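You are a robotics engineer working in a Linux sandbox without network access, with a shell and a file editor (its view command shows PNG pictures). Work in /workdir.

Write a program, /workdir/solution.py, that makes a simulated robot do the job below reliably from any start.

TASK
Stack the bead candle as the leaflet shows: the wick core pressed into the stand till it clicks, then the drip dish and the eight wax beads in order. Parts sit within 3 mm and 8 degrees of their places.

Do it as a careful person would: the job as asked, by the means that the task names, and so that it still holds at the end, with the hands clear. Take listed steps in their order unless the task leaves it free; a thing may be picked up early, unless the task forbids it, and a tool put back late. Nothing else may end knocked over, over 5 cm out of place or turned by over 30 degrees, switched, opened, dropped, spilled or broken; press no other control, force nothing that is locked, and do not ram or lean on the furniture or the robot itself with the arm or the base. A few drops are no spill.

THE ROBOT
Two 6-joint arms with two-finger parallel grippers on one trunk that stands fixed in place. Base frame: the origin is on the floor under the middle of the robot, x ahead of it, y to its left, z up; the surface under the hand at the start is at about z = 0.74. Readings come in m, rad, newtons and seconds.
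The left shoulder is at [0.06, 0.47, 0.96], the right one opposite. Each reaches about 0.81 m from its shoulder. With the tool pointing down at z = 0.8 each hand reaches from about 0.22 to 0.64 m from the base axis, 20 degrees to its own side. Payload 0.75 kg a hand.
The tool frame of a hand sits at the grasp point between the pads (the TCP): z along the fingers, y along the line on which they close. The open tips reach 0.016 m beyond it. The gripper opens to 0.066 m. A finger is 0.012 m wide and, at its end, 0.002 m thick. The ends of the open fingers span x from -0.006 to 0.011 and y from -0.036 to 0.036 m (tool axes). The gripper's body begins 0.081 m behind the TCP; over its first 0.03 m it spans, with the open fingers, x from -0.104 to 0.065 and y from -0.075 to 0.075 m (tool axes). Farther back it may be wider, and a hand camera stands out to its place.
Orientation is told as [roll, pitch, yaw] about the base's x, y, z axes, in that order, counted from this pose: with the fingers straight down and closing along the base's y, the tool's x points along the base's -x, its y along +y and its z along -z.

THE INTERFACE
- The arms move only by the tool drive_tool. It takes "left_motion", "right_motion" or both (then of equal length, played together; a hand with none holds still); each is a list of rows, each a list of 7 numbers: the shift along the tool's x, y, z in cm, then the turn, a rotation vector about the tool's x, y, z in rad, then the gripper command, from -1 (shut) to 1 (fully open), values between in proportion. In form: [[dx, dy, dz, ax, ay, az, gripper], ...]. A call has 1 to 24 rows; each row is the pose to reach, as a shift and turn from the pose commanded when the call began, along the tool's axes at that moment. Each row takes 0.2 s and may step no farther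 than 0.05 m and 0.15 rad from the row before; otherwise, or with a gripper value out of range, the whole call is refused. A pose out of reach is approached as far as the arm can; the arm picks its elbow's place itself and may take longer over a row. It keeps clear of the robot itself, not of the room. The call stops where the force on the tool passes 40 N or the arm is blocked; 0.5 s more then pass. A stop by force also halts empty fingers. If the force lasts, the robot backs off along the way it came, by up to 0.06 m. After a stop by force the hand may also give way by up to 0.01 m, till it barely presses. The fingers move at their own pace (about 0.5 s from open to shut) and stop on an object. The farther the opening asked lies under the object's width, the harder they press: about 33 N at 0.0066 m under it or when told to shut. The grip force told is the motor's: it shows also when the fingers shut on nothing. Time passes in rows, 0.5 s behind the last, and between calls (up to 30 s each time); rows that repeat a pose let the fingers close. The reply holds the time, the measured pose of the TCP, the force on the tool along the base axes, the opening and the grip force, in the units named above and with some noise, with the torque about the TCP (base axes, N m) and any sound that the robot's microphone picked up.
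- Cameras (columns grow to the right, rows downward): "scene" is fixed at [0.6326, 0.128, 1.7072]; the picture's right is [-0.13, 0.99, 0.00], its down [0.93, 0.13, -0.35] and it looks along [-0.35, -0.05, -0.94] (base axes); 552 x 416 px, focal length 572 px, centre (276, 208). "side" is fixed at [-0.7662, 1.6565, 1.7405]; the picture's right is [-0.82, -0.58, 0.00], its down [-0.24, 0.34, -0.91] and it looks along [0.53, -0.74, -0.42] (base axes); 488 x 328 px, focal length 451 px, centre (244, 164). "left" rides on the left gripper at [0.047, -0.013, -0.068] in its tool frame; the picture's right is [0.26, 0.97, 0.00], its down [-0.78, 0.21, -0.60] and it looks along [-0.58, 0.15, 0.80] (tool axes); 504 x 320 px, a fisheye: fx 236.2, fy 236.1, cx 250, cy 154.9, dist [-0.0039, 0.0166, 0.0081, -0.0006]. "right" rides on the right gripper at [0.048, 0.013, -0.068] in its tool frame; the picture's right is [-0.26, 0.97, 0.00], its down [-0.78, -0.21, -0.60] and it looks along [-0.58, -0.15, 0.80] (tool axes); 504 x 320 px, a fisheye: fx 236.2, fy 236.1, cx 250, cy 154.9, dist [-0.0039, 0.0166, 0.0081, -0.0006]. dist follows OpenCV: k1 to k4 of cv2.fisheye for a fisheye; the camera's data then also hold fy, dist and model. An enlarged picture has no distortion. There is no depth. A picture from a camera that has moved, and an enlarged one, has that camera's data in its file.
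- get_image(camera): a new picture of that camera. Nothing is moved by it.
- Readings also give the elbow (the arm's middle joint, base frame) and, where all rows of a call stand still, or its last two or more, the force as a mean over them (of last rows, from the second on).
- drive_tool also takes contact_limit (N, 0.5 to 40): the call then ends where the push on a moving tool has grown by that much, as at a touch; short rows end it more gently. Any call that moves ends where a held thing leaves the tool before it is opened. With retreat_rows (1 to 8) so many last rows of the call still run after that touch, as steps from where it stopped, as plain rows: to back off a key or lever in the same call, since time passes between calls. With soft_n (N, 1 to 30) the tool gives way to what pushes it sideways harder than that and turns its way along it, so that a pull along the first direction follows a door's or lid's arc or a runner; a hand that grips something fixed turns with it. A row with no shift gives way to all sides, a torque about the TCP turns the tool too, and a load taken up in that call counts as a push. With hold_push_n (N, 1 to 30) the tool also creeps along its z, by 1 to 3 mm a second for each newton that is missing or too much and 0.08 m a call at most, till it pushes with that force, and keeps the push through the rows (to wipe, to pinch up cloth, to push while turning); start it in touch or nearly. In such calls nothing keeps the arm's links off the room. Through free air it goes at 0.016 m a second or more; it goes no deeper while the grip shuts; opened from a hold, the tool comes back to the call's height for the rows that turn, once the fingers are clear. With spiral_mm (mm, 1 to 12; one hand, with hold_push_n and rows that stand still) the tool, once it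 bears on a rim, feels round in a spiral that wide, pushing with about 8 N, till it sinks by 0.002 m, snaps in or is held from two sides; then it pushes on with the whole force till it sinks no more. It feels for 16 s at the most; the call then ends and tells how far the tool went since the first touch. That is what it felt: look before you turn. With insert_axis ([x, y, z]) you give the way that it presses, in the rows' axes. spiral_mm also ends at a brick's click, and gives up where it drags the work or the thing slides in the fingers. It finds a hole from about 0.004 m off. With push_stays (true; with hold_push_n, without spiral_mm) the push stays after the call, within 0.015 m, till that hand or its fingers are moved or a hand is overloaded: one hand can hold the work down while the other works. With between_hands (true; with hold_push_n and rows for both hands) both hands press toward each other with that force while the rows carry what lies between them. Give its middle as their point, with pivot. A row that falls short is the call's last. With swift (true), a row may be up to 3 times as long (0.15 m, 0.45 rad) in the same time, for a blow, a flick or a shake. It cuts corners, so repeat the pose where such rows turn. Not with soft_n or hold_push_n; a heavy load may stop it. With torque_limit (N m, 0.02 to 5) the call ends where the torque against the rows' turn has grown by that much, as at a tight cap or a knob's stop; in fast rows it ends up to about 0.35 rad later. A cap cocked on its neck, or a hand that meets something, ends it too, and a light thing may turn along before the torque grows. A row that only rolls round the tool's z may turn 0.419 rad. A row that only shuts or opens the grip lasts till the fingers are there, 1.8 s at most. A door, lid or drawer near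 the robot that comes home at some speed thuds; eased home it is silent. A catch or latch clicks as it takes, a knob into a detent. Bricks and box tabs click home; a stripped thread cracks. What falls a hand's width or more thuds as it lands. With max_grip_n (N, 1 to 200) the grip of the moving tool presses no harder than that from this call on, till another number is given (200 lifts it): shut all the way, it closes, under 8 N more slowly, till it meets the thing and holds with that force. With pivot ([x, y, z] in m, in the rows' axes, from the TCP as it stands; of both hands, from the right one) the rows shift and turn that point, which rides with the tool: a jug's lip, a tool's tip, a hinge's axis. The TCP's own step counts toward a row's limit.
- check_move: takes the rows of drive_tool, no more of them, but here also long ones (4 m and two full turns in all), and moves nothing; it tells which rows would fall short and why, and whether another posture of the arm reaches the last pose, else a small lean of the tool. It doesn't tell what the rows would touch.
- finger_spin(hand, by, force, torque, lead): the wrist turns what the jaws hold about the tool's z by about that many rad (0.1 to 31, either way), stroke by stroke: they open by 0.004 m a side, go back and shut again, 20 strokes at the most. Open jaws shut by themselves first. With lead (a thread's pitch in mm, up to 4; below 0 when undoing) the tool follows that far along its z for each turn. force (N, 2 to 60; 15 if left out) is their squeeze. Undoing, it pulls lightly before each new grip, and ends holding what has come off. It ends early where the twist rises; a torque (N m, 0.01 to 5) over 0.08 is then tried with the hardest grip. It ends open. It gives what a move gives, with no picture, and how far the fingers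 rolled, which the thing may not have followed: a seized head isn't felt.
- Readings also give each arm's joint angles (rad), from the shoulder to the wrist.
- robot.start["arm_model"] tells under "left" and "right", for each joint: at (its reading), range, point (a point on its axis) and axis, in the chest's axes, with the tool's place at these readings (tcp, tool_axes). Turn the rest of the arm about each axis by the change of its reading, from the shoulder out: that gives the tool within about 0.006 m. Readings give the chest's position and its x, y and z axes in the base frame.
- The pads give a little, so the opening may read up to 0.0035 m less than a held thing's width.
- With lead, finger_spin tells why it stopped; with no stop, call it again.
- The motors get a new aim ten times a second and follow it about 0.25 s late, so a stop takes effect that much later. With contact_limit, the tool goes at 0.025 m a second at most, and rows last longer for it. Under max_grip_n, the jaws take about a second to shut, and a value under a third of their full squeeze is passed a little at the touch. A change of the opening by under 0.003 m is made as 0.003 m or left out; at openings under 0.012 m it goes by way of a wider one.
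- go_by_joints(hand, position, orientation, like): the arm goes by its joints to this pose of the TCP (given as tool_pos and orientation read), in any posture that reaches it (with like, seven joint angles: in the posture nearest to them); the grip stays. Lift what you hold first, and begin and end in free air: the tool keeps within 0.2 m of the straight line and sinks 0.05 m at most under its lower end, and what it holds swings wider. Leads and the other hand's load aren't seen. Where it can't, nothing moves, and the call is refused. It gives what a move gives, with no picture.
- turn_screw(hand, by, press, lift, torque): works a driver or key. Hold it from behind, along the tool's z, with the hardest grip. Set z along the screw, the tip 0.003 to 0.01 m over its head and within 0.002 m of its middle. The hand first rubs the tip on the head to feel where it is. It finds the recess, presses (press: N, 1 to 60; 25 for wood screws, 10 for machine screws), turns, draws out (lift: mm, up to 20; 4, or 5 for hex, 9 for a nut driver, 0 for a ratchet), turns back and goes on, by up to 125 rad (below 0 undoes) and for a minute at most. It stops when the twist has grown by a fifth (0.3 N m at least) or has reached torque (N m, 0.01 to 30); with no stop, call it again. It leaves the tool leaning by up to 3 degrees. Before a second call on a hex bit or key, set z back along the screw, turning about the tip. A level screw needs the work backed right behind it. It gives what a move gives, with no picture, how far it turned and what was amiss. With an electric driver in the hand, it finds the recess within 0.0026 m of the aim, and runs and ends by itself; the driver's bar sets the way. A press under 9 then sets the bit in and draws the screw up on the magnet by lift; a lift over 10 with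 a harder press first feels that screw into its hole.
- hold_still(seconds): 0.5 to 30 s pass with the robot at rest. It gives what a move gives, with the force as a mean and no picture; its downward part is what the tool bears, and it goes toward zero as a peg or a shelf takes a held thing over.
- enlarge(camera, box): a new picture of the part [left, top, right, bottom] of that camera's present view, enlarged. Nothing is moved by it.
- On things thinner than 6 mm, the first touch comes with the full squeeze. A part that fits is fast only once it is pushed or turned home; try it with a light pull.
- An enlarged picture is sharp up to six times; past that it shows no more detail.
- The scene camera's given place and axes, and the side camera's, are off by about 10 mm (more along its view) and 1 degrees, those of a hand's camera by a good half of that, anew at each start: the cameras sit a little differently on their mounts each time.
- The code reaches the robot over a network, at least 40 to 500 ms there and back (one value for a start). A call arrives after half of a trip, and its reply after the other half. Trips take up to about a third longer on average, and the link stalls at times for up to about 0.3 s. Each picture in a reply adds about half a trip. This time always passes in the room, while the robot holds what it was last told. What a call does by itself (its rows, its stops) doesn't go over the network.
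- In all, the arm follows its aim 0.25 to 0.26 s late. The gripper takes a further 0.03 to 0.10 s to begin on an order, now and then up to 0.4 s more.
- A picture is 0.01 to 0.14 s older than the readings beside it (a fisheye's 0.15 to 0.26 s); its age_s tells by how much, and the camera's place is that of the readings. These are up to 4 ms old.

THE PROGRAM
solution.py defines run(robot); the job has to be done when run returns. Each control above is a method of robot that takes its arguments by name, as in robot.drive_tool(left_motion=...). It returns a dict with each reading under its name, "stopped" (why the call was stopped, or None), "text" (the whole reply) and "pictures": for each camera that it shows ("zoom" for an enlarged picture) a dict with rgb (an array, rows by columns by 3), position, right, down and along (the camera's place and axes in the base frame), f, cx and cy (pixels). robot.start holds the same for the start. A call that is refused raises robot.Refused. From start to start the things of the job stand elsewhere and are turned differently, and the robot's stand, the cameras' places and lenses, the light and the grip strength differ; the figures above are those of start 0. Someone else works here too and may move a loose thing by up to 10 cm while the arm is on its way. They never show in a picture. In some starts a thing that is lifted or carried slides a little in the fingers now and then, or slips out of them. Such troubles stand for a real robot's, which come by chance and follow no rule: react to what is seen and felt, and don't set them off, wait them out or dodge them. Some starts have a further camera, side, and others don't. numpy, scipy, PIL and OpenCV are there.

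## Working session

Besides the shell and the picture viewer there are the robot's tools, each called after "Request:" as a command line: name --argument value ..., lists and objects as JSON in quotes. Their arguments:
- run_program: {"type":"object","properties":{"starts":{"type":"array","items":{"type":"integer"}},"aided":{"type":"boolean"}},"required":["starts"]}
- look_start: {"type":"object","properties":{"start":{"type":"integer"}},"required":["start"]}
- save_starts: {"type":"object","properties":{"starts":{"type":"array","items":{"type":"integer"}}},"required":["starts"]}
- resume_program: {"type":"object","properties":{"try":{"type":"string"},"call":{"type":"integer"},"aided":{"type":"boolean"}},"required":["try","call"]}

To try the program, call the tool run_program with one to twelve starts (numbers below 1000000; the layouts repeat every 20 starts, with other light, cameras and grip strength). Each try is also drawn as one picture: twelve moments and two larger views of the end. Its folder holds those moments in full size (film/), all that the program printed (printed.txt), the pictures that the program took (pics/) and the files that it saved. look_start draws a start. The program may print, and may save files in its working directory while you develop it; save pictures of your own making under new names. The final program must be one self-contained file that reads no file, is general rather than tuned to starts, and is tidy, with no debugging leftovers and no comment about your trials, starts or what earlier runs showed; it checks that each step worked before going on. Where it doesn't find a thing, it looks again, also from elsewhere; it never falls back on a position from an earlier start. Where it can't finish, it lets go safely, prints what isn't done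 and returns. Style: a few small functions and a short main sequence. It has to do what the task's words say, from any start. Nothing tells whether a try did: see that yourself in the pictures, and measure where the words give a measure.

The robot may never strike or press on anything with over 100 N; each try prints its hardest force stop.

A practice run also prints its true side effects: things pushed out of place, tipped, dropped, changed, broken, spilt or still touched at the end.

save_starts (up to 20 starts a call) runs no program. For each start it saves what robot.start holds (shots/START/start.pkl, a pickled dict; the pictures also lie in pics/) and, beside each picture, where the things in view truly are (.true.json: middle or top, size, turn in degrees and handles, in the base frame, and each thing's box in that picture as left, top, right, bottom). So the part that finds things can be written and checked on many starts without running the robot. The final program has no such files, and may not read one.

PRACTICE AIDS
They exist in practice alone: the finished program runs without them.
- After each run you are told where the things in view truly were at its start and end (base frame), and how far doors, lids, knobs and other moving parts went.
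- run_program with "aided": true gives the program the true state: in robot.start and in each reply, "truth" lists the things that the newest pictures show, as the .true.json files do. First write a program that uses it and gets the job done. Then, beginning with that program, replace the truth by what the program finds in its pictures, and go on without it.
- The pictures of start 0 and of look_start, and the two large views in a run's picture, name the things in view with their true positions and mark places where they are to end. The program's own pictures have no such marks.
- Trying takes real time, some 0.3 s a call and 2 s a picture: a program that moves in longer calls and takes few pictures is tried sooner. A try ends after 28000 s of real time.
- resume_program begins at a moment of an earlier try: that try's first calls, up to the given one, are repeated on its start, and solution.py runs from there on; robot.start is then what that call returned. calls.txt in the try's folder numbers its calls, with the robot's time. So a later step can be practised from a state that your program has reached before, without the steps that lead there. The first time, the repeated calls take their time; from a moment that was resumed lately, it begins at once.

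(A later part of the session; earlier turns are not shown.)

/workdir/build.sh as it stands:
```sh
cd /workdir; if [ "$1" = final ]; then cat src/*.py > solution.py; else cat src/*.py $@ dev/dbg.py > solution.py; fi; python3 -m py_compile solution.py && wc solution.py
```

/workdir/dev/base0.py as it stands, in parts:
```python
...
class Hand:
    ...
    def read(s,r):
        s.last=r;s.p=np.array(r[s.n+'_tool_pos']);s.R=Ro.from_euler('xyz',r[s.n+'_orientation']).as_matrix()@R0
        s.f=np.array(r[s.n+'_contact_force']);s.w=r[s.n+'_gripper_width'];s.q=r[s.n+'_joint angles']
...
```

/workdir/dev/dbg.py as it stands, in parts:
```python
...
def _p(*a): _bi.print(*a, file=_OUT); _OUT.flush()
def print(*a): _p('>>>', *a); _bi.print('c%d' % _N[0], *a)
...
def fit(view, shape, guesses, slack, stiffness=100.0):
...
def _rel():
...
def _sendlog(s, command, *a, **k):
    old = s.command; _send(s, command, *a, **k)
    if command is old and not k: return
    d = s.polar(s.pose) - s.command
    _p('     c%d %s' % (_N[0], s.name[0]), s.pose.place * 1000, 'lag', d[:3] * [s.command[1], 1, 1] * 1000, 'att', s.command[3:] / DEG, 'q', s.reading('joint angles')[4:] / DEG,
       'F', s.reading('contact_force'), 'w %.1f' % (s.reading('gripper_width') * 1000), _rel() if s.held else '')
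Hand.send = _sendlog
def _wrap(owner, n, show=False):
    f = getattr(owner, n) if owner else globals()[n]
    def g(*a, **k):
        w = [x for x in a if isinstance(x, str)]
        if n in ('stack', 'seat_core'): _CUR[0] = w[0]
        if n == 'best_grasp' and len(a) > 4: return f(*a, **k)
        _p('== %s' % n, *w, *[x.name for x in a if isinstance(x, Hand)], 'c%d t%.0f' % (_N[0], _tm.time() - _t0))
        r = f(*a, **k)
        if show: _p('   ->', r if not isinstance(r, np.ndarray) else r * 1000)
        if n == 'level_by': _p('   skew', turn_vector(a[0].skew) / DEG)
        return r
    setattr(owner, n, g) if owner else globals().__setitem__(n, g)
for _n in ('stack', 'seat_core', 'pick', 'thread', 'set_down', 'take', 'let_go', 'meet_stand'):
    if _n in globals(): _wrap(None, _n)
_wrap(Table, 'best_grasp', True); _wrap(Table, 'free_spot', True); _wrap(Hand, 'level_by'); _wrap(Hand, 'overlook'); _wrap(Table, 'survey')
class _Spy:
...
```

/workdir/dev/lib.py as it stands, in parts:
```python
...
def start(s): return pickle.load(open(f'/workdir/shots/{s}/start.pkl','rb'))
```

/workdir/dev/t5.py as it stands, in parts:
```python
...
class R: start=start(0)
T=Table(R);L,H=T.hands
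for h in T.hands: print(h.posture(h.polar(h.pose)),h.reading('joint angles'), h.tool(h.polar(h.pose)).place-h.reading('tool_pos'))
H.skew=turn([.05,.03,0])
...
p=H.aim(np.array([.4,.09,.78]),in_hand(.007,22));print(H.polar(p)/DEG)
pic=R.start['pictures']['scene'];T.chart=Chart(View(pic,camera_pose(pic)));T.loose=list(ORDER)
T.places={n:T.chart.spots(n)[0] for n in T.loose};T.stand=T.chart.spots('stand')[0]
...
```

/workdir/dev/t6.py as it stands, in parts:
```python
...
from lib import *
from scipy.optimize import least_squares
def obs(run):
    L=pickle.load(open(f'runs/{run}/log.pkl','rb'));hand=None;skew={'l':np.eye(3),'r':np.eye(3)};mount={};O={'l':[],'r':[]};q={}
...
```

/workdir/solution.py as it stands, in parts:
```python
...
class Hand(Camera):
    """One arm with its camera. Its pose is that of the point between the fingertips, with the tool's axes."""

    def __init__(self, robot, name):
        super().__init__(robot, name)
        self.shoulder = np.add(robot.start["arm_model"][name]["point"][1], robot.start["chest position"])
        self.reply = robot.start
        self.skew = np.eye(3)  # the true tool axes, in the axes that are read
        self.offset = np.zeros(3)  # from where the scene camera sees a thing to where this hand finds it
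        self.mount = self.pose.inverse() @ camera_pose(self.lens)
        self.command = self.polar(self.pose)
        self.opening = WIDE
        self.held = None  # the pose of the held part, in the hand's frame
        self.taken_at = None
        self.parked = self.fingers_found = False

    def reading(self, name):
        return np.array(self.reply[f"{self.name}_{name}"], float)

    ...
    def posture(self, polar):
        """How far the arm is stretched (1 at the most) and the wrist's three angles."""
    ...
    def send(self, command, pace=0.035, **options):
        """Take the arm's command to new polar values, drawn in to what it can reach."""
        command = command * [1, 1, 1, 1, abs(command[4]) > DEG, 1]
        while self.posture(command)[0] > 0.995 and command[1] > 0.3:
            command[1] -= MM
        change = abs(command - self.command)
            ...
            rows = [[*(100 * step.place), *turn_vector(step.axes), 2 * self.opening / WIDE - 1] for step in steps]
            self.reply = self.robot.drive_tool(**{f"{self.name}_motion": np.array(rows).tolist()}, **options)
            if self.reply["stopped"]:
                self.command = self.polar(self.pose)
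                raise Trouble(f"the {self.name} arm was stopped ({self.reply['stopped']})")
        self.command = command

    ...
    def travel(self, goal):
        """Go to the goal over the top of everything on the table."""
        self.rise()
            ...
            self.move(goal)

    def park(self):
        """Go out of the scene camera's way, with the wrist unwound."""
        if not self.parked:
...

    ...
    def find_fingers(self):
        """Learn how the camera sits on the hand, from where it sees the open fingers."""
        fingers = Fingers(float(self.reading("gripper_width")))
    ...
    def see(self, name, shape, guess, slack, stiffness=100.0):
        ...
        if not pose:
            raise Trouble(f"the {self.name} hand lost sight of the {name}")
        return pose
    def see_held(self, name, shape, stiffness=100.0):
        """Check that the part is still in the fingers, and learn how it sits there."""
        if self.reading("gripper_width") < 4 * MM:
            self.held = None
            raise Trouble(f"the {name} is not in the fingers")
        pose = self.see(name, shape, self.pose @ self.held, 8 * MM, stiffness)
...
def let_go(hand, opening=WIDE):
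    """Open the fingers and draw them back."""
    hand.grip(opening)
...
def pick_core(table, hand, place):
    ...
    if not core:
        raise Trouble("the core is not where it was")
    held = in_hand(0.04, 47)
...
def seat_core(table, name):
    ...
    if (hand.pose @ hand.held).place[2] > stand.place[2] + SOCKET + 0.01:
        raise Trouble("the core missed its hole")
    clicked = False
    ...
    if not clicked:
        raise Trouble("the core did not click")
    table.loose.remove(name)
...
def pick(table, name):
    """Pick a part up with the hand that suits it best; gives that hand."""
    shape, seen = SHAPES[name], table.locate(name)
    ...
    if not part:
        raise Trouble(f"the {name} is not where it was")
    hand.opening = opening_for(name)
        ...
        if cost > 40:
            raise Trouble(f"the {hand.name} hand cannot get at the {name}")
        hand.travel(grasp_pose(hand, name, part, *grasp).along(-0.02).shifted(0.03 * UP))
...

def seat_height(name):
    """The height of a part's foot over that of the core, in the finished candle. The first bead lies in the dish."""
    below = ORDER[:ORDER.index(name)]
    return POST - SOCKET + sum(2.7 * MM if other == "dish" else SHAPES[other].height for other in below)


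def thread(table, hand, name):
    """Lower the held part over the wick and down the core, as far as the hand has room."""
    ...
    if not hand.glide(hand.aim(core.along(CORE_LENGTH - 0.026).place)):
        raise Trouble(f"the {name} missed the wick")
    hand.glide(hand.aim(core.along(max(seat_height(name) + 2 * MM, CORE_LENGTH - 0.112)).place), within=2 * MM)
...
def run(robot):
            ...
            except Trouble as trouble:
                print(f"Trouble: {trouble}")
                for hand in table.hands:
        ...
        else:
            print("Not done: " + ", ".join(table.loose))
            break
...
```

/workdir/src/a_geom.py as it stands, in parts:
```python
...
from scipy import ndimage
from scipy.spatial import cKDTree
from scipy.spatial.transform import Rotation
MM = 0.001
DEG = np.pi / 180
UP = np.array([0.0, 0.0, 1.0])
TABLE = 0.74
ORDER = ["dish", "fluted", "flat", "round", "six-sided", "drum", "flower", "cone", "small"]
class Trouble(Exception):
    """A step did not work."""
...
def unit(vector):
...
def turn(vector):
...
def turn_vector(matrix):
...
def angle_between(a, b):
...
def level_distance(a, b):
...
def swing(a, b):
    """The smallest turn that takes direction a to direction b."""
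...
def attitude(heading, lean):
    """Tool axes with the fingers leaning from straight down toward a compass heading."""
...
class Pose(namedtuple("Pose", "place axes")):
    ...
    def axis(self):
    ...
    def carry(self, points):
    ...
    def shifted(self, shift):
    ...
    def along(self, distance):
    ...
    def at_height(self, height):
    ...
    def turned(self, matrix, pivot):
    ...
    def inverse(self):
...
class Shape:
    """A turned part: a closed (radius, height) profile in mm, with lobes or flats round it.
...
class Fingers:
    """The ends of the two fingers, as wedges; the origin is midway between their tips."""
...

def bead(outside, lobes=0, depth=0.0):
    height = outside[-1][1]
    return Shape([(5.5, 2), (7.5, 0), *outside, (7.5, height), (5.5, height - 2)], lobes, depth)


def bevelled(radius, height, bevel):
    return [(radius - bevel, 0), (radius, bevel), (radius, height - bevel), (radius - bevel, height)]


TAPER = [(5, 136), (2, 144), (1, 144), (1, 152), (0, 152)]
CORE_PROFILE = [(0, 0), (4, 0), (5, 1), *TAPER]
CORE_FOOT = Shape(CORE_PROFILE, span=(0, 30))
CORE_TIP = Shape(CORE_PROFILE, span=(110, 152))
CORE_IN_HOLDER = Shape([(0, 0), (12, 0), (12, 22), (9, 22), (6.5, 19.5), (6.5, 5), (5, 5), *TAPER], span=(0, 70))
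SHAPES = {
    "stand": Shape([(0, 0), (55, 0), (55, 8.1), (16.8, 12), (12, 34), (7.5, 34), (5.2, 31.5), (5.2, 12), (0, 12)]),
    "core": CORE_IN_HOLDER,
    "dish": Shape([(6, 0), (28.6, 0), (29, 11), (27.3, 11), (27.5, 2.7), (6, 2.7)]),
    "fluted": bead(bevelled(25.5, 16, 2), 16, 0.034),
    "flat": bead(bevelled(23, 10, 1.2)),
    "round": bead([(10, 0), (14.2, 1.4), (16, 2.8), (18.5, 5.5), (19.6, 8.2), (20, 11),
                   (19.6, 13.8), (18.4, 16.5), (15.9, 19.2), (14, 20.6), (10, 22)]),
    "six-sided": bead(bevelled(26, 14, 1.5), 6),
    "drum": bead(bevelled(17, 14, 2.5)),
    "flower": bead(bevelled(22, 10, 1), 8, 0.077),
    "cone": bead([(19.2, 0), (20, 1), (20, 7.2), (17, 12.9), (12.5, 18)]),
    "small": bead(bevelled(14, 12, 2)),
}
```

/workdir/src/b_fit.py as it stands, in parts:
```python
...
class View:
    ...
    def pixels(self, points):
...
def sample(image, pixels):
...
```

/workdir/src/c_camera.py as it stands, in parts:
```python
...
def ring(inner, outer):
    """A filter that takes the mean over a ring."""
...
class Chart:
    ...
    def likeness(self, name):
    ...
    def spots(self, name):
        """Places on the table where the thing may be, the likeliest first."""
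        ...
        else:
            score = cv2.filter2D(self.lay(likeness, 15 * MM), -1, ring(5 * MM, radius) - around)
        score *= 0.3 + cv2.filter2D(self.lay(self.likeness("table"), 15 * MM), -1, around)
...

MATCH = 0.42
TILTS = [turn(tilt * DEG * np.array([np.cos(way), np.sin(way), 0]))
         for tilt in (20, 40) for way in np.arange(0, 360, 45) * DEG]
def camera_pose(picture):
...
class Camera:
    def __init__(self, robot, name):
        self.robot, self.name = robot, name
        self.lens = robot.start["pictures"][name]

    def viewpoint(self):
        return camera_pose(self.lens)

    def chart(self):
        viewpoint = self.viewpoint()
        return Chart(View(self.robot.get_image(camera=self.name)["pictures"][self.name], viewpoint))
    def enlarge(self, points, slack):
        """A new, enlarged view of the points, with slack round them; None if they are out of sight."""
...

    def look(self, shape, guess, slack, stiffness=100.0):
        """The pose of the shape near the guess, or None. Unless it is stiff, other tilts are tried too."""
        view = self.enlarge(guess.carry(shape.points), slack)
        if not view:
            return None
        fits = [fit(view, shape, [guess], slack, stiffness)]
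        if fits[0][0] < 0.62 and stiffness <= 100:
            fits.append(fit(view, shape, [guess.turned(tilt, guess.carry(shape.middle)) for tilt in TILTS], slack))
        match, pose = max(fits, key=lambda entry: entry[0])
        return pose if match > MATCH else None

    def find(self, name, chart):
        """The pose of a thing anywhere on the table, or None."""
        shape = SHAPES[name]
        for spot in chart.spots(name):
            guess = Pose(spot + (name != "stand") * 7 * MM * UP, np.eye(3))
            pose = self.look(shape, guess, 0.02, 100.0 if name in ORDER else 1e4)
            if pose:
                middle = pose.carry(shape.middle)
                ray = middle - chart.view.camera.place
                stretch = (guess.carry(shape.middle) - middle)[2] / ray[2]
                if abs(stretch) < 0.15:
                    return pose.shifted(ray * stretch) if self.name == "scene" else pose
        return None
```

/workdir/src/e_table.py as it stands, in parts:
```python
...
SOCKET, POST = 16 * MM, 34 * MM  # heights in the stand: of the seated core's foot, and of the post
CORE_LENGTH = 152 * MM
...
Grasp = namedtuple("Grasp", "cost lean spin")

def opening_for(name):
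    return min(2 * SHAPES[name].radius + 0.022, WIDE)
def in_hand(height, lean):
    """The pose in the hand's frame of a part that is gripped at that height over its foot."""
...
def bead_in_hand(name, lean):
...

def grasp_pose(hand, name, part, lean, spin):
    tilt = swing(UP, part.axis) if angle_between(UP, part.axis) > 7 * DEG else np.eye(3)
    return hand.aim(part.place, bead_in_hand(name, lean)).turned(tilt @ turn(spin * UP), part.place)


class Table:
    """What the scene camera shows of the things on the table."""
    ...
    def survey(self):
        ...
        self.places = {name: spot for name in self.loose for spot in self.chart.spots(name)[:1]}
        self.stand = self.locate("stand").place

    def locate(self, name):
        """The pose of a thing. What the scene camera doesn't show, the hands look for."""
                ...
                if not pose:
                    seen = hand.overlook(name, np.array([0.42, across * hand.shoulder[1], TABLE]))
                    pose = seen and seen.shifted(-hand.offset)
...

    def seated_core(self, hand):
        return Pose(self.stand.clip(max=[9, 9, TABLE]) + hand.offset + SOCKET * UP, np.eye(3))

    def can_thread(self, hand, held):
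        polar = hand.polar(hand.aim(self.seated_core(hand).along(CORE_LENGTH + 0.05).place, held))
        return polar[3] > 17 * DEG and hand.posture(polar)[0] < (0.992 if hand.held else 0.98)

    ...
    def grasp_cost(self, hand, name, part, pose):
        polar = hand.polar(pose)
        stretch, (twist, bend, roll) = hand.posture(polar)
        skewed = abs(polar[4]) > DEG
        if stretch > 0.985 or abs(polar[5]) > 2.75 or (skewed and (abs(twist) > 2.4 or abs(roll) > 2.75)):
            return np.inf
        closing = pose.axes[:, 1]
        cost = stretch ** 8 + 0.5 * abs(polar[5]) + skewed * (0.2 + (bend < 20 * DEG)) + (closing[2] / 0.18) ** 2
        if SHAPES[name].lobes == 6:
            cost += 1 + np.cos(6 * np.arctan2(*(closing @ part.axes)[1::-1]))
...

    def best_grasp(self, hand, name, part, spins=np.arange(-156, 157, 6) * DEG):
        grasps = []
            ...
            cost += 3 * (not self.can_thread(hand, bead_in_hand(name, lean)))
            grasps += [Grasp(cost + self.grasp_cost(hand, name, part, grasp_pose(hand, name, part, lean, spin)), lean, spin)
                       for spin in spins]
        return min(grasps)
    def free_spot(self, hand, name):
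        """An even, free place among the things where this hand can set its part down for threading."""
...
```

```bash
cd /workdir && python3 - <<'E'
p='/workdir/src/a_geom.py';s=open(p).read()
s=s[:s.index('def bead(')]+'''def bead(outside, lobes=0, depth=0.0):
    height = outside[-1][1]
    bore, mouth = np.array([5.35, 7.5]) / (np.cos(np.pi / 6) if lobes == 6 else 1)
    return Shape([(bore, 2), (mouth, 0), *outside, (mouth, height), (bore, height - 2)], lobes, depth)


def bevelled(radius, height, bevel):
    return [(radius - bevel, 0), (radius, bevel), (radius, height - bevel), (radius - bevel, height)]


TAPER = [(5, 136.8), (2, 144), (1, 144), (1, 152), (0, 152)]
CORE_PROFILE = [(0, 0), (3.8, 0), (5, 2), *TAPER]
CORE_FOOT = Shape(CORE_PROFILE, span=(0, 30))
CORE_TIP = Shape(CORE_PROFILE, span=(110, 152))
STAND_PROFILE = [(0, 0), (55, 0), (55, 11), (17, 15.4), (12, 34), (7.7, 34), (5.2, 31.3), (5.2, 16), (0, 16)]
STAND = Shape(STAND_PROFILE)
SHAPES = {
    "stand": Shape(STAND_PROFILE, span=(0, 11)),
    "core": Shape([(0, 0), (12.2, 0), (12.2, 22), (5, 22), *TAPER], span=(0, 70)),  # in its holder
    "dish": Shape([(6, 0), (28.6, 0), (29, 11), (27.3, 11), (27.5, 2.7), (6, 2.7)]),
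    "fluted": bead(bevelled(25.5, 16, 2), 16, 0.034),
    "flat": bead([(21.5, 0), (23, 0.9), (23, 9.1), (21.5, 10)]),
    "round": bead([(10, 0), (14.2, 1.4), (16, 2.8), (18.5, 5.5), (19.6, 8.2), (20, 11),
                   (19.6, 13.8), (18.4, 16.5), (15.9, 19.2), (14, 20.6), (10, 22)]),
    "six-sided": bead(bevelled(26, 14, 1.5), 6),
    "drum": bead(bevelled(17, 14, 2.5)),
    "flower": bead(bevelled(22, 10, 1), 8, 0.077),
    "cone": bead([(19.2, 0), (20, 1), (20, 7.2), (17, 12.9), (12.5, 18)]),
    "small": bead(bevelled(14, 12, 2)),
}


'''
s=s.replace("from scipy.spatial import cKDTree","from scipy.optimize import least_squares\nfrom scipy.spatial import cKDTree")
open(p,'w').write(s)
p='/workdir/src/c_camera.py';s=open(p).read()
s=s.replace("ring(5 * MM, radius) - around","ring(max(5 * MM, radius - 24 * MM), radius) - around")
s=s[:s.index('    def look(')]+'''    def look(self, shape, guess, slack, stiffness=100.0):
        """The pose of the shape near the guess, or None. Unless it is stiff, other tilts are tried too."""
        view = self.enlarge(guess.carry(shape.points), slack)
        if not view:
            return None
        fits = [fit(view, shape, [guess], slack, stiffness)]
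        if stiffness <= 100 and fits[0][0] < (0.6 if slack > 0.01 else 0.48):
            fits.append(fit(view, shape, [guess.turned(tilt, guess.carry(shape.middle)) for tilt in TILTS], slack))
        match, pose = max(fits, key=lambda entry: entry[0])
        return pose if match > MATCH else None

    def find_near(self, name, guess):
        """The pose of a thing on the table near the guess, or None. What only looks like it fits at a wrong distance."""
        shape = SHAPES[name]
        guess = guess.at_height(TABLE + (name != "stand") * 7 * MM + self.offset[2])
        pose = self.look(shape, guess, 0.025, 100.0 if name in ORDER else 1e4)
        if not pose:
            return None
        ray = pose.carry(shape.middle) - self.eye.place
        stretch = (guess.carry(shape.middle) - pose.carry(shape.middle))[2] / ray[2]
        if abs(stretch) > 0.08:
            return None
        return pose.shifted(ray * stretch) if self.name == "scene" else pose

    def find(self, name, chart):
        """The pose of a thing anywhere on the chart, or None."""
        poses = (self.find_near(name, Pose(spot, np.eye(3))) for spot in chart.spots(name))
        return next(filter(None, poses), None)


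'''
s=s.replace('''        self.lens = robot.start["pictures"][name]

    def viewpoint(self):
        return camera_pose(self.lens)
''','''        self.lens = robot.start["pictures"][name]
        self.eye = camera_pose(self.lens)
        self.offset = np.zeros(3)  # from where the scene camera sees a thing to where this one does

    def viewpoint(self):
        return self.eye
''').replace("MATCH = 0.42","MATCH = 0.4")
open(p,'w').write(s)
E
cat > src/d_hand.py <<'E'
# ---------------------------------------------------------------- a hand

WIDE = 0.066
ARM = 0.606  # from the shoulder to the wrist, when stretched
TCP, TIPS = np.array([0.0, 0.0, 0.2]), np.array([0.006, 0.0, 0.216])  # from the wrist, in the tool's axes
CRUISE = 0.955

# The wrist's place about the shoulder, and the tool's angles. With no tilt the fingers lie in the arm's plane,
# and the wrist can pass through its straight position without spinning.
Polar = namedtuple("Polar", "bearing radius height lean tilt roll")


class Hand(Camera):
    """One arm with its camera. Its pose is that of the point between the fingertips, with the tool's axes."""

    def __init__(self, robot, name):
        super().__init__(robot, name)
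        self.shoulder = np.add(robot.start["arm_model"][name]["point"][1], robot.start["chest position"])
        self.reply = robot.start
        self.errors = np.zeros(3)  # of the wrist's readings: bend, twist of the forearm, roll
        self.mount = self.pose.inverse() @ self.eye
        self.command = self.measured
        self.opening = WIDE
        self.held = None  # the pose of the held part, in the hand's frame
        self.taken_at = None
        self.parked = self.fingers_found = False

    # ---- kinematics

    def reading(self, name):
        return np.array(self.reply[f"{self.name}_{name}"], float)

    @property
    def measured(self):
        axes = Rotation.from_euler("xyz", self.reading("orientation")).as_matrix() @ attitude(0, 0)
        return self.to_polar(Pose(self.reading("tool_pos") - axes @ TCP, axes))

    @property
    def pose(self):
        return self.pose_at(self.measured)

    def bearing(self, place):
        return np.arctan2(*(place - self.shoulder)[1::-1])

    def stretch(self, polar):
        return np.hypot(polar.radius, polar.height - self.shoulder[2]) / ARM

    def to_polar(self, wrist):
        bearing = self.bearing(wrist.place)
        angles = Rotation.from_matrix(attitude(bearing, 0).T @ wrist.axes).as_euler("YXZ") * [-1, 1, 1]
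        return Polar(bearing, level_distance(wrist.place, self.shoulder), wrist.place[2], *angles)

    def wrist_at(self, polar):
        bearing, radius, height, lean, *angles = polar
        return Pose(self.shoulder * [1, 1, 0] + turn(bearing * UP) @ [radius, 0, height],
                    attitude(bearing, lean) @ Rotation.from_euler("XZ", angles).as_matrix())

    def forearm(self, wrist):
        arm = wrist - self.shoulder
        return attitude(self.bearing(wrist), angle_between(arm, -UP) - np.arccos(min(np.linalg.norm(arm) / ARM, 1)))

    def pose_at(self, polar):
        """Where the hand truly is when its readings are these."""
        wrist, axes = self.wrist_at(polar)
        axes = turn(self.forearm(wrist)[:, 1:] @ self.errors[:2]) @ axes @ turn(self.errors[2] * UP)
        return Pose(wrist + axes @ TIPS, axes)

    def polar_for(self, pose):
        """The readings at which the hand truly has this pose."""
        wrist = pose.carry(-TIPS)
        axes = turn(-self.forearm(wrist)[:, 1:] @ self.errors[:2]) @ pose.axes @ turn(-self.errors[2] * UP)
        return self.to_polar(Pose(wrist, axes))

    def in_plane(self, pose, pivot, most=np.pi):
        """The pose turned about the vertical till the tool has no tilt, unless it has more than most."""
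        for _ in range(4):
            polar = self.polar_for(pose)
            if polar.lean > 15 * DEG and abs(polar.tilt) < most:
                share = polar.radius / level_distance(pivot, self.shoulder)
                pose = pose.turned(turn(share * polar.tilt / np.sin(polar.lean) * UP), pivot)
        return pose

    def aim(self, place, held=None):
        """The pose that stands the held part upright at place."""
        held = held or self.held
        axes = attitude(self.bearing(place), 30 * DEG)
        axes = swing(axes @ held.axis, UP) @ axes
        return self.in_plane(Pose(place - axes @ held.place, axes), place)

    # ---- moving

    def send(self, command, pace=0.035, **options):
        """Take the arm's command to new polar values, drawn in to what it can reach."""
        command = Polar(*command)
        while self.stretch(command) > 0.996 and command.radius > 0.3:
            command = command._replace(radius=command.radius - MM)
        change = abs(np.subtract(command, self.command))
        reach = max(command.radius, self.command.radius) + 0.15
        travel = np.linalg.norm(change[:5] * [reach, 1, 1, 0.2, 0.2])
        way = np.linspace(self.command, command, int(max(travel / pace, change[[0, 3, 4, 5]].sum() / 0.14)) + 2)
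        tools = [self.wrist_at(polar).along(TCP[2]) for polar in way]
        for first in range(1, len(tools), 24):
            steps = [tools[first - 1].inverse() @ tool for tool in tools[first:first + 24]]
            rows = [[*(100 * step.place), *turn_vector(step.axes), 2 * self.opening / WIDE - 1] for step in steps]
            self.reply = self.robot.drive_tool(**{f"{self.name}_motion": np.array(rows).tolist()}, **options)
            if self.reply["stopped"]:
                self.command = self.measured
                raise Trouble(f"the {self.name} arm was stopped ({self.reply['stopped']})")
        self.command = command

    def move(self, goal, pace=0.033):
        """Go to the goal through free air, to within about a centimetre. The arm sags, the more so when it rises."""
        self.parked = False
        polar = self.polar_for(self.in_plane(goal, goal.place, 2.5 * DEG))
        sag = polar.radius * (0.035 if polar.height > self.measured.height - 0.02 else 0.015)
        self.send(np.add(polar, [0, 2 * MM, sag, 0, 0, 0]), pace)

    def nudge(self, goal, low=-np.inf, high=np.inf):
        """Command the goal plus what the hand now lags behind its command, kept between low and high."""
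        lag = np.clip(np.subtract(self.command, self.measured), low, high) * [1, 1, 1, 1, 0, 0]
        self.send(self.polar_for(self.in_plane(goal, goal.place, 2.5 * DEG)) + lag, 4 * MM)

    def glide(self, goal, stride=6 * MM, within=1.2 * MM, steer=0.015):
        """Go along the vertical through the goal in short strides, steering by no more than steer.

        Gives False where the hand comes to bear on something first.
        """
        way = np.sign(goal.place[2] - self.pose.place[2] - 4 * MM)
        lag, room = np.subtract(self.command, self.measured), np.array([2 * steer, steer, 1, 1, 1, 1])
        free, drag = self.command, max(self.reading("contact_force")[2], 1.5)
        progress, settling = stride, 0
        for _ in range(int(abs(goal.place[2] - self.pose.place[2]) / stride) + 16):
            here = self.pose.place
            left = way * (goal.place[2] - here[2])
            if left < 1.5 * MM:
                left, settling = 0, settling + 1
                if level_distance(goal.place, here) < within or settling > 4:
                    return True
            elif progress < MM:
                left = max(left, 4 * MM)
            self.nudge(goal.at_height(here[2] + way * min(left, stride)), lag - room, lag + room)
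            progress, push = way * (self.pose.place[2] - here[2]), self.reading("contact_force")[2]
            if progress > 2.5 * MM and push < drag + 2:
                free, drag = self.command, max(drag, push)
            elif progress < MM and push > drag + 4:
                self.send(free)
                return False
        return False

    def rise(self, height=CRUISE):
        if self.pose.place[2] < height - 0.015:
            now = self.measured
            self.send(self.command._replace(height=now.height + height - self.pose.place[2] + 0.035 * now.radius))

    def travel(self, goal):
        """Go to the goal over the top of everything on the table."""
        self.rise()
        if goal.place[2] < CRUISE - 0.005:
            polar = self.polar_for(goal)
            self.move(self.pose_at(polar._replace(height=polar.height + CRUISE - goal.place[2])))
        self.move(goal)

    def park(self):
        """Go out of the scene camera's way, with the wrist unwound."""
        if not self.parked:
            self.rise(CRUISE + 0.03)
            polar = Polar(0.65 * np.sign(self.shoulder[1]), 0.2, 1.235, 0.2, 0.0, 0.0)
            self.reply = self.robot.go_by_joints(hand=self.name, position=self.wrist_at(polar).carry(TCP).tolist(),
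                                                 orientation=[0, -polar.lean, polar.bearing], like=[0, 0, 0, 1.8, 0, 1.3, 0])
            self.command, self.parked = polar, True

    def grip(self, opening, force=200):
        self.opening = opening
        self.send(self.command, max_grip_n=force)

    # ---- seeing

    def viewpoint(self):
        self.send(self.command)
        self.eye = self.pose @ self.mount
        return self.eye

    def stand_off(self, place, short, lean):
        """Go to cruising height, so far short of place."""
        bearing = self.bearing(place)
        radius = np.clip(level_distance(place, self.shoulder) - short, 0.17, 0.55)
        self.travel(self.pose_at(Polar(bearing, radius - TIPS[2] * np.sin(lean), CRUISE + TIPS[2] * np.cos(lean), lean, 0, 0)))

    def overlook(self, name, seen):
        """Look from above for a thing that the scene camera has seen, and round about; gives its pose or None."""
        self.opening = WIDE
        self.stand_off(seen.place + self.offset, 0.12, 0.0)
        self.find_fingers()
        return self.find_near(name, seen.shifted(self.offset)) or self.find(name, self.chart())

    def find_fingers(self):
        """Learn how the camera sits on the hand, from where it sees the open fingers."""
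        if not self.fingers_found:
            fingers = Fingers(float(self.reading("gripper_width")))
            view = self.enlarge(self.pose.carry(fingers.points), 0.012)
            match, pose = fit(view, fingers, [self.pose], 0.02, 1e4)
            if match > 0.55:
                self.mount, self.fingers_found = pose.inverse() @ view.camera, True

    def calibrate(self, seen):
        """Learn the wrist's errors from views of the level stand, and the offset from the scene camera."""
        stand = self.overlook("stand", seen)
        if not stand:
            raise Trouble(f"the {self.name} hand does not see the stand")
        sightings = []

        def misfit(errors):
            self.errors = errors
            return np.hstack([(self.pose_at(polar) @ pose).axis[:2] for polar, pose in sightings] + [0.08 * errors])

        for short, lean in ((0.12, 0.0), (0.21, 38 * DEG)):
            self.stand_off(stand.place, short, lean)
            self.find_fingers()
            stand = self.see("stand", STAND, stand, 0.03, 1e3)
            sightings.append((self.measured, self.pose.inverse() @ stand))
            self.errors = least_squares(misfit, self.errors).x
            stand = self.pose @ sightings[-1][1]
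        self.offset = stand.place - seen.place

    def see(self, name, shape, guess, slack, stiffness=100.0):
        pose = self.look(shape, guess, slack, stiffness)
        if not pose:
            raise Trouble(f"the {self.name} hand lost sight of the {name}")
        return pose

    def see_held(self, name, shape, stiffness=100.0):
        """Check that the part is still in the fingers, and learn how it sits there."""
        if self.reading("gripper_width") < 4 * MM:
            self.held = None
            raise Trouble(f"the {name} is not in the fingers")
        pose = self.see(name, shape, self.pose @ self.held, 0.01, stiffness)
        self.held = self.pose.inverse() @ pose


E
python3 - <<'E'
p='/workdir/src/e_table.py';s=open(p).read()
s=s.replace('''def grasp_pose(hand, name, part, lean, spin):
    tilt = swing(UP, part.axis) if angle_between(UP, part.axis) > 7 * DEG else np.eye(3)
    return hand.aim(part.place, bead_in_hand(name, lean)).turned(tilt @ turn(spin * UP), part.place)
''','''def grasp_poses(hand, name, part, lean, spins):
    tilt = swing(UP, part.axis) if angle_between(UP, part.axis) > 6 * DEG else np.eye(3)
    upright = hand.aim(part.place, bead_in_hand(name, lean))
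    return [upright.turned(tilt @ turn(spin * UP), part.place) for spin in spins]
''')
s=s.replace('''hand.overlook(name, np.array([0.42, across * hand.shoulder[1], TABLE]))''','''hand.overlook(name, Pose(np.array([0.42, across * hand.shoulder[1], TABLE]), np.eye(3)))''')
s=s.replace('''self.stand = self.locate("stand").place''','''self.stand = self.locate("stand").at_height(TABLE).place''').replace("self.stand.clip(max=[9, 9, TABLE])","self.stand")
s=s.replace('''        polar = hand.polar(hand.aim(self.seated_core(hand).along(CORE_LENGTH + 0.05).place, held))
        return polar[3] > 17 * DEG and hand.posture(polar)[0] < (0.992 if hand.held else 0.98)''','''        polar = hand.polar_for(hand.aim(self.seated_core(hand).along(CORE_LENGTH + 0.05).place, held))
        return held.axis[0] < -np.sin(17 * DEG) and hand.stretch(polar) < (0.992 if hand.held else 0.975)''')
s=s.replace('''        polar = hand.polar(pose)
        stretch, (twist, bend, roll) = hand.posture(polar)
        skewed = abs(polar[4]) > DEG
        if stretch > 0.985 or abs(polar[5]) > 2.75 or (skewed and (abs(twist) > 2.4 or abs(roll) > 2.75)):
            return np.inf
        closing = pose.axes[:, 1]
        cost = stretch ** 8 + 0.5 * abs(polar[5]) + skewed * (0.2 + (bend < 20 * DEG)) + (closing[2] / 0.18) ** 2
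''','''        polar, closing = hand.polar_for(pose), pose.axes[:, 1]
        if hand.stretch(polar) > 0.985 or abs(polar.roll) > 2.75 or polar.radius < 0.12:
            return np.inf
        cost = hand.stretch(polar) ** 8 + 0.5 * abs(polar.roll) + (closing[2] / 0.18) ** 2
        if abs(polar.tilt) > 1.5 * DEG:
            wrist, axes = hand.wrist_at(polar)
            twist, bend, roll = Rotation.from_matrix(hand.forearm(wrist).T @ axes).as_euler("ZYZ")
            if abs(twist) > 2.4 or abs(roll) > 2.75 or bend < 10 * DEG:
                return np.inf
            cost += 0.2 + (bend < 20 * DEG)
''')
s=s.replace('''spins=np.arange(-156, 157, 6) * DEG''','''spins=np.arange(-160, 161, 8) * DEG''')
s=s.replace('''            grasps += [Grasp(cost + self.grasp_cost(hand, name, part, grasp_pose(hand, name, part, lean, spin)), lean, spin)
                       for spin in spins]''','''            grasps += [Grasp(cost + self.grasp_cost(hand, name, part, pose), lean, spin)
                       for spin, pose in zip(spins, grasp_poses(hand, name, part, lean, spins))]''')
s=s.replace('''    def seated_core(self, hand):''','''    def shows_on_core(self, name):
        """Whether the scene picture has the part's colour where its top is to be."""
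        shape, angles = SHAPES[name], np.arange(0, 360, 15) * DEG
        top = self.stand + (SOCKET + seat_height(name) + shape.height) * UP
        points = top + 0.65 * shape.radius * np.c_[np.cos(angles), np.sin(angles), 0 * angles]
        return sample(self.chart.likeness(name), self.chart.view.pixels(points)[None]).mean() > 0.3

    def seated_core(self, hand):''')
s=s.replace('''def opening_for(name):''','''def seat_height(name):
    """The height of a part's foot over that of the core, in the finished candle. The first bead lies in the dish."""
    below = ORDER[:ORDER.index(name)]
    return POST - SOCKET + sum(2.7 * MM if other == "dish" else SHAPES[other].height for other in below)


def opening_for(name):''')
open(p,'w').write(s)
E
cat > src/f_job.py <<'E'
# ---------------------------------------------------------------- the steps of the job

def take(hand, part, force):
    """Shut the fingers on the part, which they centre."""
    held = hand.pose.inverse() @ part
    hand.held, hand.taken_at = held.shifted([0, -held.place[1], 0]), hand.pose
    hand.grip(0, force)


def let_go(hand, opening=WIDE):
    """Open the fingers and draw them back."""
    hand.grip(opening)
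    hand.held = None
    hand.move(hand.pose.along(-0.05), pace=0.012)


def put_back(hand):
    if hand.held and hand.reading("gripper_width") > 4 * MM:
        hand.travel(hand.taken_at.shifted(0.04 * UP))
        hand.glide(hand.taken_at)
        let_go(hand)
    hand.held = None


def pick_core(table):
    """Draw the core out of its holder; gives the hand that has it."""
    shape, seen = SHAPES["core"], table.locate("core")
    hand = min(table.hands, key=lambda hand: level_distance(hand.shoulder, seen.place))
    core = hand.overlook("core", seen)
    if not core:
        raise Trouble("the core is not where it was")
    held = in_hand(0.04, 47)
    hand.travel(hand.aim(core.place, held).along(-0.07))
    core = hand.see("core", shape, core, 0.025, 1e4)
    hand.move(hand.aim(core.place + 0.015 * UP, held), pace=0.012)
    core = hand.see("core", shape, core, 8 * MM, 1e5)
    hand.glide(hand.aim(core.place, held))
    take(hand, hand.see("core", shape, core, 6 * MM, 1e5), 200)
    hand.glide(hand.pose.shifted(0.03 * UP), stride=0.01, within=0.01, steer=5 * MM)
    hand.see_held("core", CORE_FOOT, 2e5)
    return hand


def insert_core(table, hand):
    """Bring the core's foot over the stand's hole and lower it in."""
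    stand = table.seated_core(hand).along(-SOCKET)
    hand.travel(hand.aim(stand.place + 0.08 * UP + 0.09 * unit((hand.shoulder - stand.place) * [1, 1, 0])))
    stand = hand.see("stand", SHAPES["stand"], stand, 0.1, 1e5)
    for _ in range(6):
        if level_distance(hand.pose.carry(hand.held.place), stand.place) > 0.015:
            hand.move(hand.aim(stand.place + (POST + 0.025) * UP))
        hand.glide(hand.aim(stand.place + (POST + 8 * MM) * UP))
        hand.see_held("core", CORE_FOOT, 2e5)
        stand = hand.look(STAND, stand, 0.012, 1e6) or hand.see("stand", SHAPES["stand"], stand, 0.11, 1e6)
        if level_distance(hand.pose.carry(hand.held.place), stand.place) < 2 * MM:
            break
    hand.glide(hand.aim(stand.place + (SOCKET + 2 * MM) * UP), stride=4 * MM, within=0.01, steer=3 * MM)
    if hand.pose.carry(hand.held.place)[2] > stand.place[2] + POST:
        raise Trouble("the core missed its hole")
    return stand


def press_core(hand):
    """Push the core straight down, a little harder each time, till it clicks."""
    goal = hand.aim(hand.pose.carry(hand.held.place))
    for _ in range(20):
        hand.nudge(goal.at_height(hand.pose.place[2] - 6 * MM))
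        clicked = "snap" in hand.reply["text"] or "click" in hand.reply["text"]
        if clicked or hand.reading("contact_force")[2] > 33:
            break
    hand.send(hand.measured._replace(tilt=0))
    let_go(hand)
    return clicked


def seat_core(table, name):
    for hand in table.hands:
        hand.calibrate(Pose(table.stand, np.eye(3)))
        hand.park()
    hand = pick_core(table)
    insert_core(table, hand)
    if not press_core(hand):
        raise Trouble("the core did not click")
    return True


def pick(table, name):
    """Pick a part up with the hand that suits it best; gives that hand."""
    shape, seen = SHAPES[name], table.locate(name)
    hand = min(table.hands, key=lambda hand: table.best_grasp(hand, name, seen.shifted(hand.offset)))
    part = hand.overlook(name, seen)
    if not part:
        raise Trouble(f"the {name} is not where it was")

    def grasp():
        return grasp_poses(hand, name, part, lean, [spin])[0]

    hand.opening = opening_for(name)
    for _ in range(3):
        cost, lean, spin = table.best_grasp(hand, name, part)
        if cost > 40:
            raise Trouble(f"the {hand.name} hand cannot get at the {name}")
        hand.travel(grasp().along(-0.012).shifted((shape.height + 0.018) * UP))
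        planned, part = part, hand.see(name, shape, part, 0.02)
        if angle_between(planned.axis, part.axis) < 12 * DEG:
            break
    hand.glide(grasp().shifted((shape.height + 4 * MM) * UP), stride=8 * MM, within=2 * MM)
    part = hand.see(name, shape, part, 8 * MM)
    hand.glide(grasp(), within=2.5 * MM)
    part = hand.see(name, shape, part, 8 * MM)
    if np.linalg.norm(grasp().place - hand.pose.place) > 6 * MM:
        raise Trouble(f"the fingers did not get round the {name}")
    take(hand, part, 20)
    hand.move(hand.pose.shifted(0.03 * UP), pace=0.01)
    hand.see_held(name, shape)
    return hand


def set_down(table, hand, name):
    spot = table.free_spot(hand, name)
    hand.travel(hand.aim(spot + 0.035 * UP))
    hand.glide(hand.aim(spot - 0.01 * UP), within=0.01, steer=5 * MM)
    let_go(hand, opening_for(name))


def thread(table, hand, name):
    """Lower the held part over the wick and down the core, as far as the palm leaves room; True if it is then seated."""
    shape, core = SHAPES[name], table.seated_core(hand)

    def over(height):
        return hand.aim(core.along(CORE_LENGTH).place + height * UP)

    hand.travel(over(0.05))
    hand.see_held(name, shape)
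    core = hand.see("wick", CORE_TIP, core, 0.025, 1e6)
    eye = hand.held.inverse().carry(hand.mount.place)
    hover = eye[2] * shape.radius / (np.hypot(*eye[:2]) - shape.radius) + 4 * MM
    for _ in range(3):
        hand.glide(over(hover))
        core = hand.see("wick", CORE_TIP, core, 8 * MM, 1e6)
        if level_distance(over(0).place, hand.pose.place) < 1.8 * MM:
            break
    hand.offset = core.along(CORE_LENGTH).place - (CORE_LENGTH + SOCKET) * UP - table.stand
    if not hand.glide(over(-0.012), within=0.01):
        raise Trouble(f"the {name} missed the wick")
    depth = min(CORE_LENGTH - seat_height(name) - 3 * MM, 0.095 / abs(hand.held.axis[2]), 0.118)
    hand.glide(over(-depth), stride=0.012, within=0.01, steer=2 * MM)
    if hand.pose.place[2] > over(-0.016).place[2]:
        raise Trouble(f"the {name} caught on the core's tip")
    let_go(hand)
    seat = core.along(seat_height(name))
    part = hand.look(shape, seat, 0.012, 1e3)
    return part is not None and np.linalg.norm(part.place - seat.place) < 8 * MM


def stack(table, name):
    """One go at a part; True if it is on the core afterwards."""
    if table.shows_on_core(name):
        return True
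    hand = pick(table, name)
    if table.can_thread(hand, hand.held):
        return thread(table, hand, name)
    set_down(table, hand, name)
    return False


def persist(table, step, name):
    """Survey the table and try the step, anew after each trouble; True once it is done."""
    for _ in range(6):
        try:
            table.survey()
            if step(table, name):
                return True
        except Trouble as trouble:
            print(f"Trouble: {trouble}")
            for hand in table.hands:
                put_back(hand)
    return False


def run(robot):
    table = Table(robot)
    for name in list(table.loose):
        if not persist(table, seat_core if name == "core" else stack, name):
            print("Not done: " + ", ".join(table.loose))
            break
        table.loose.remove(name)
    for hand in table.hands:
        hand.park()
E
python3 - <<'E'
p='/workdir/dev/dbg.py';s=open(p).read()
a=s.index("    d = s.polar(s.pose)");b=s.index("Hand.send = _sendlog")
s=s[:a]+'''    d = np.subtract(s.measured, s.command)
    _p('     c%d %s' % (_N[0], s.name[0]), s.pose.place * 1000, 'lag', d[:4] * [s.command[1], 1, 1, .216] * 1000, 'att', np.array(s.command[3:]) / DEG, 'q', s.reading('joint angles')[4:] / DEG,
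       'F', s.reading('contact_force'), 'w %.1f' % (s.reading('gripper_width') * 1000), _rel() if s.held else '')
'''+s[b:]
s=s.replace("if n == 'level_by': _p('   skew', turn_vector(a[0].skew) / DEG)","if n == 'calibrate': _p('   errors', a[0].errors / DEG, 'offset', a[0].offset * 1000)").replace("_wrap(Hand, 'level_by')","_wrap(Hand, 'calibrate'); _wrap(Table, 'shows_on_core', True)").replace("'meet_stand'","'insert_core', 'press_core'")
s=s.replace("def _wrap(owner","""_gl = Hand.glide
def _glide(s, goal, *a, **k):
    r = _gl(s, goal, *a, **k); _p('   glide', r, 'off', (s.pose.place - goal.place) * 1000); return r
Hand.glide = _glide
_sh = Hand.see_held
def _see_held(s, *a, **k):
    _sh(s, *a, **k); t = s.held.inverse(); h = unit(t.axis * [1, 1, 0])
    _p('   held: tips ahead %.1f up %.1f lean %.1f side %.1f' % (t.place @ h * 1000, t.place[2] * 1000, np.arctan2(-s.held.axis[0], -s.held.axis[2]) / DEG, s.held.axis[1] / DEG))
Hand.see_held = _see_held
def _wrap(owner""")
open(p,'w').write(s)
p='/workdir/dev/t5.py';s=open(p).read()
s=s[:s.index('for h in T.hands')]+'''H.errors=np.array([.03,-.1,.04])
for l in (47,22):
  for pl in ([.4,.09,.78],[.3,-.4,.75]):
    p=H.aim(np.array(pl),in_hand(.04,l));q=H.polar_for(p);print(np.array(q)/DEG,H.pose_at(q).place-p.place)
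'''+s[s.index('pic=R.start'):]
open(p,'w').write(s)
E
python3 dev/t5.py && sh build.sh
```

```text
[59.03 28.89 55.52 48.67 -0.    4.24] [ 0. -0.  0.]
[12.63  5.7  53.8  48.7   0.   -2.72] [ 0.  0. -0.]
[60.2  33.41 58.37 23.07 -0.   12.93] [0. 0. 0.]
[16.54 10.1  56.65 23.7  -0.    4.31] [-0. -0. -0.]
dish [array([ 0.3, 30. ,  0. ]), array([ 0.06, 30.  ,  0.  ])] 0.27836155891418457
fluted [array([ 0., 30.,  0.]), array([  inf, -5.  , -2.79])] 0.2207326889038086
flat [array([ 0., 30.,  0.]), array([  inf, -5.  , -2.79])] 0.20572471618652344
round [array([  inf, -5.  , -2.79]), array([ 0.02, 30.  ,  0.  ])] 0.2108781337738037
six-sided [array([ 0.9 , 30.  , -0.84]), array([  inf, -5.  , -2.79])] 0.17061972618103027
drum [array([ 1.15, 38.  ,  0.  ]), array([ 0.07, 30.  ,  0.  ])] 0.22929096221923828
flower [array([ 0., 30.,  0.]), array([ 1.8, 45. ,  0. ])] 0.21022629737854004
cone [array([10.43, 45.  ,  1.12]), array([ 0.23, 30.  ,  0.  ])] 0.20952701568603516
small [array([ 0., 30.,  0.]), array([  inf, -5.  , -2.79])] 0.20213055610656738
[ 0.35 -0.17  0.74] 0.1973743438720703
 1060  6078 50479 solution.py
```

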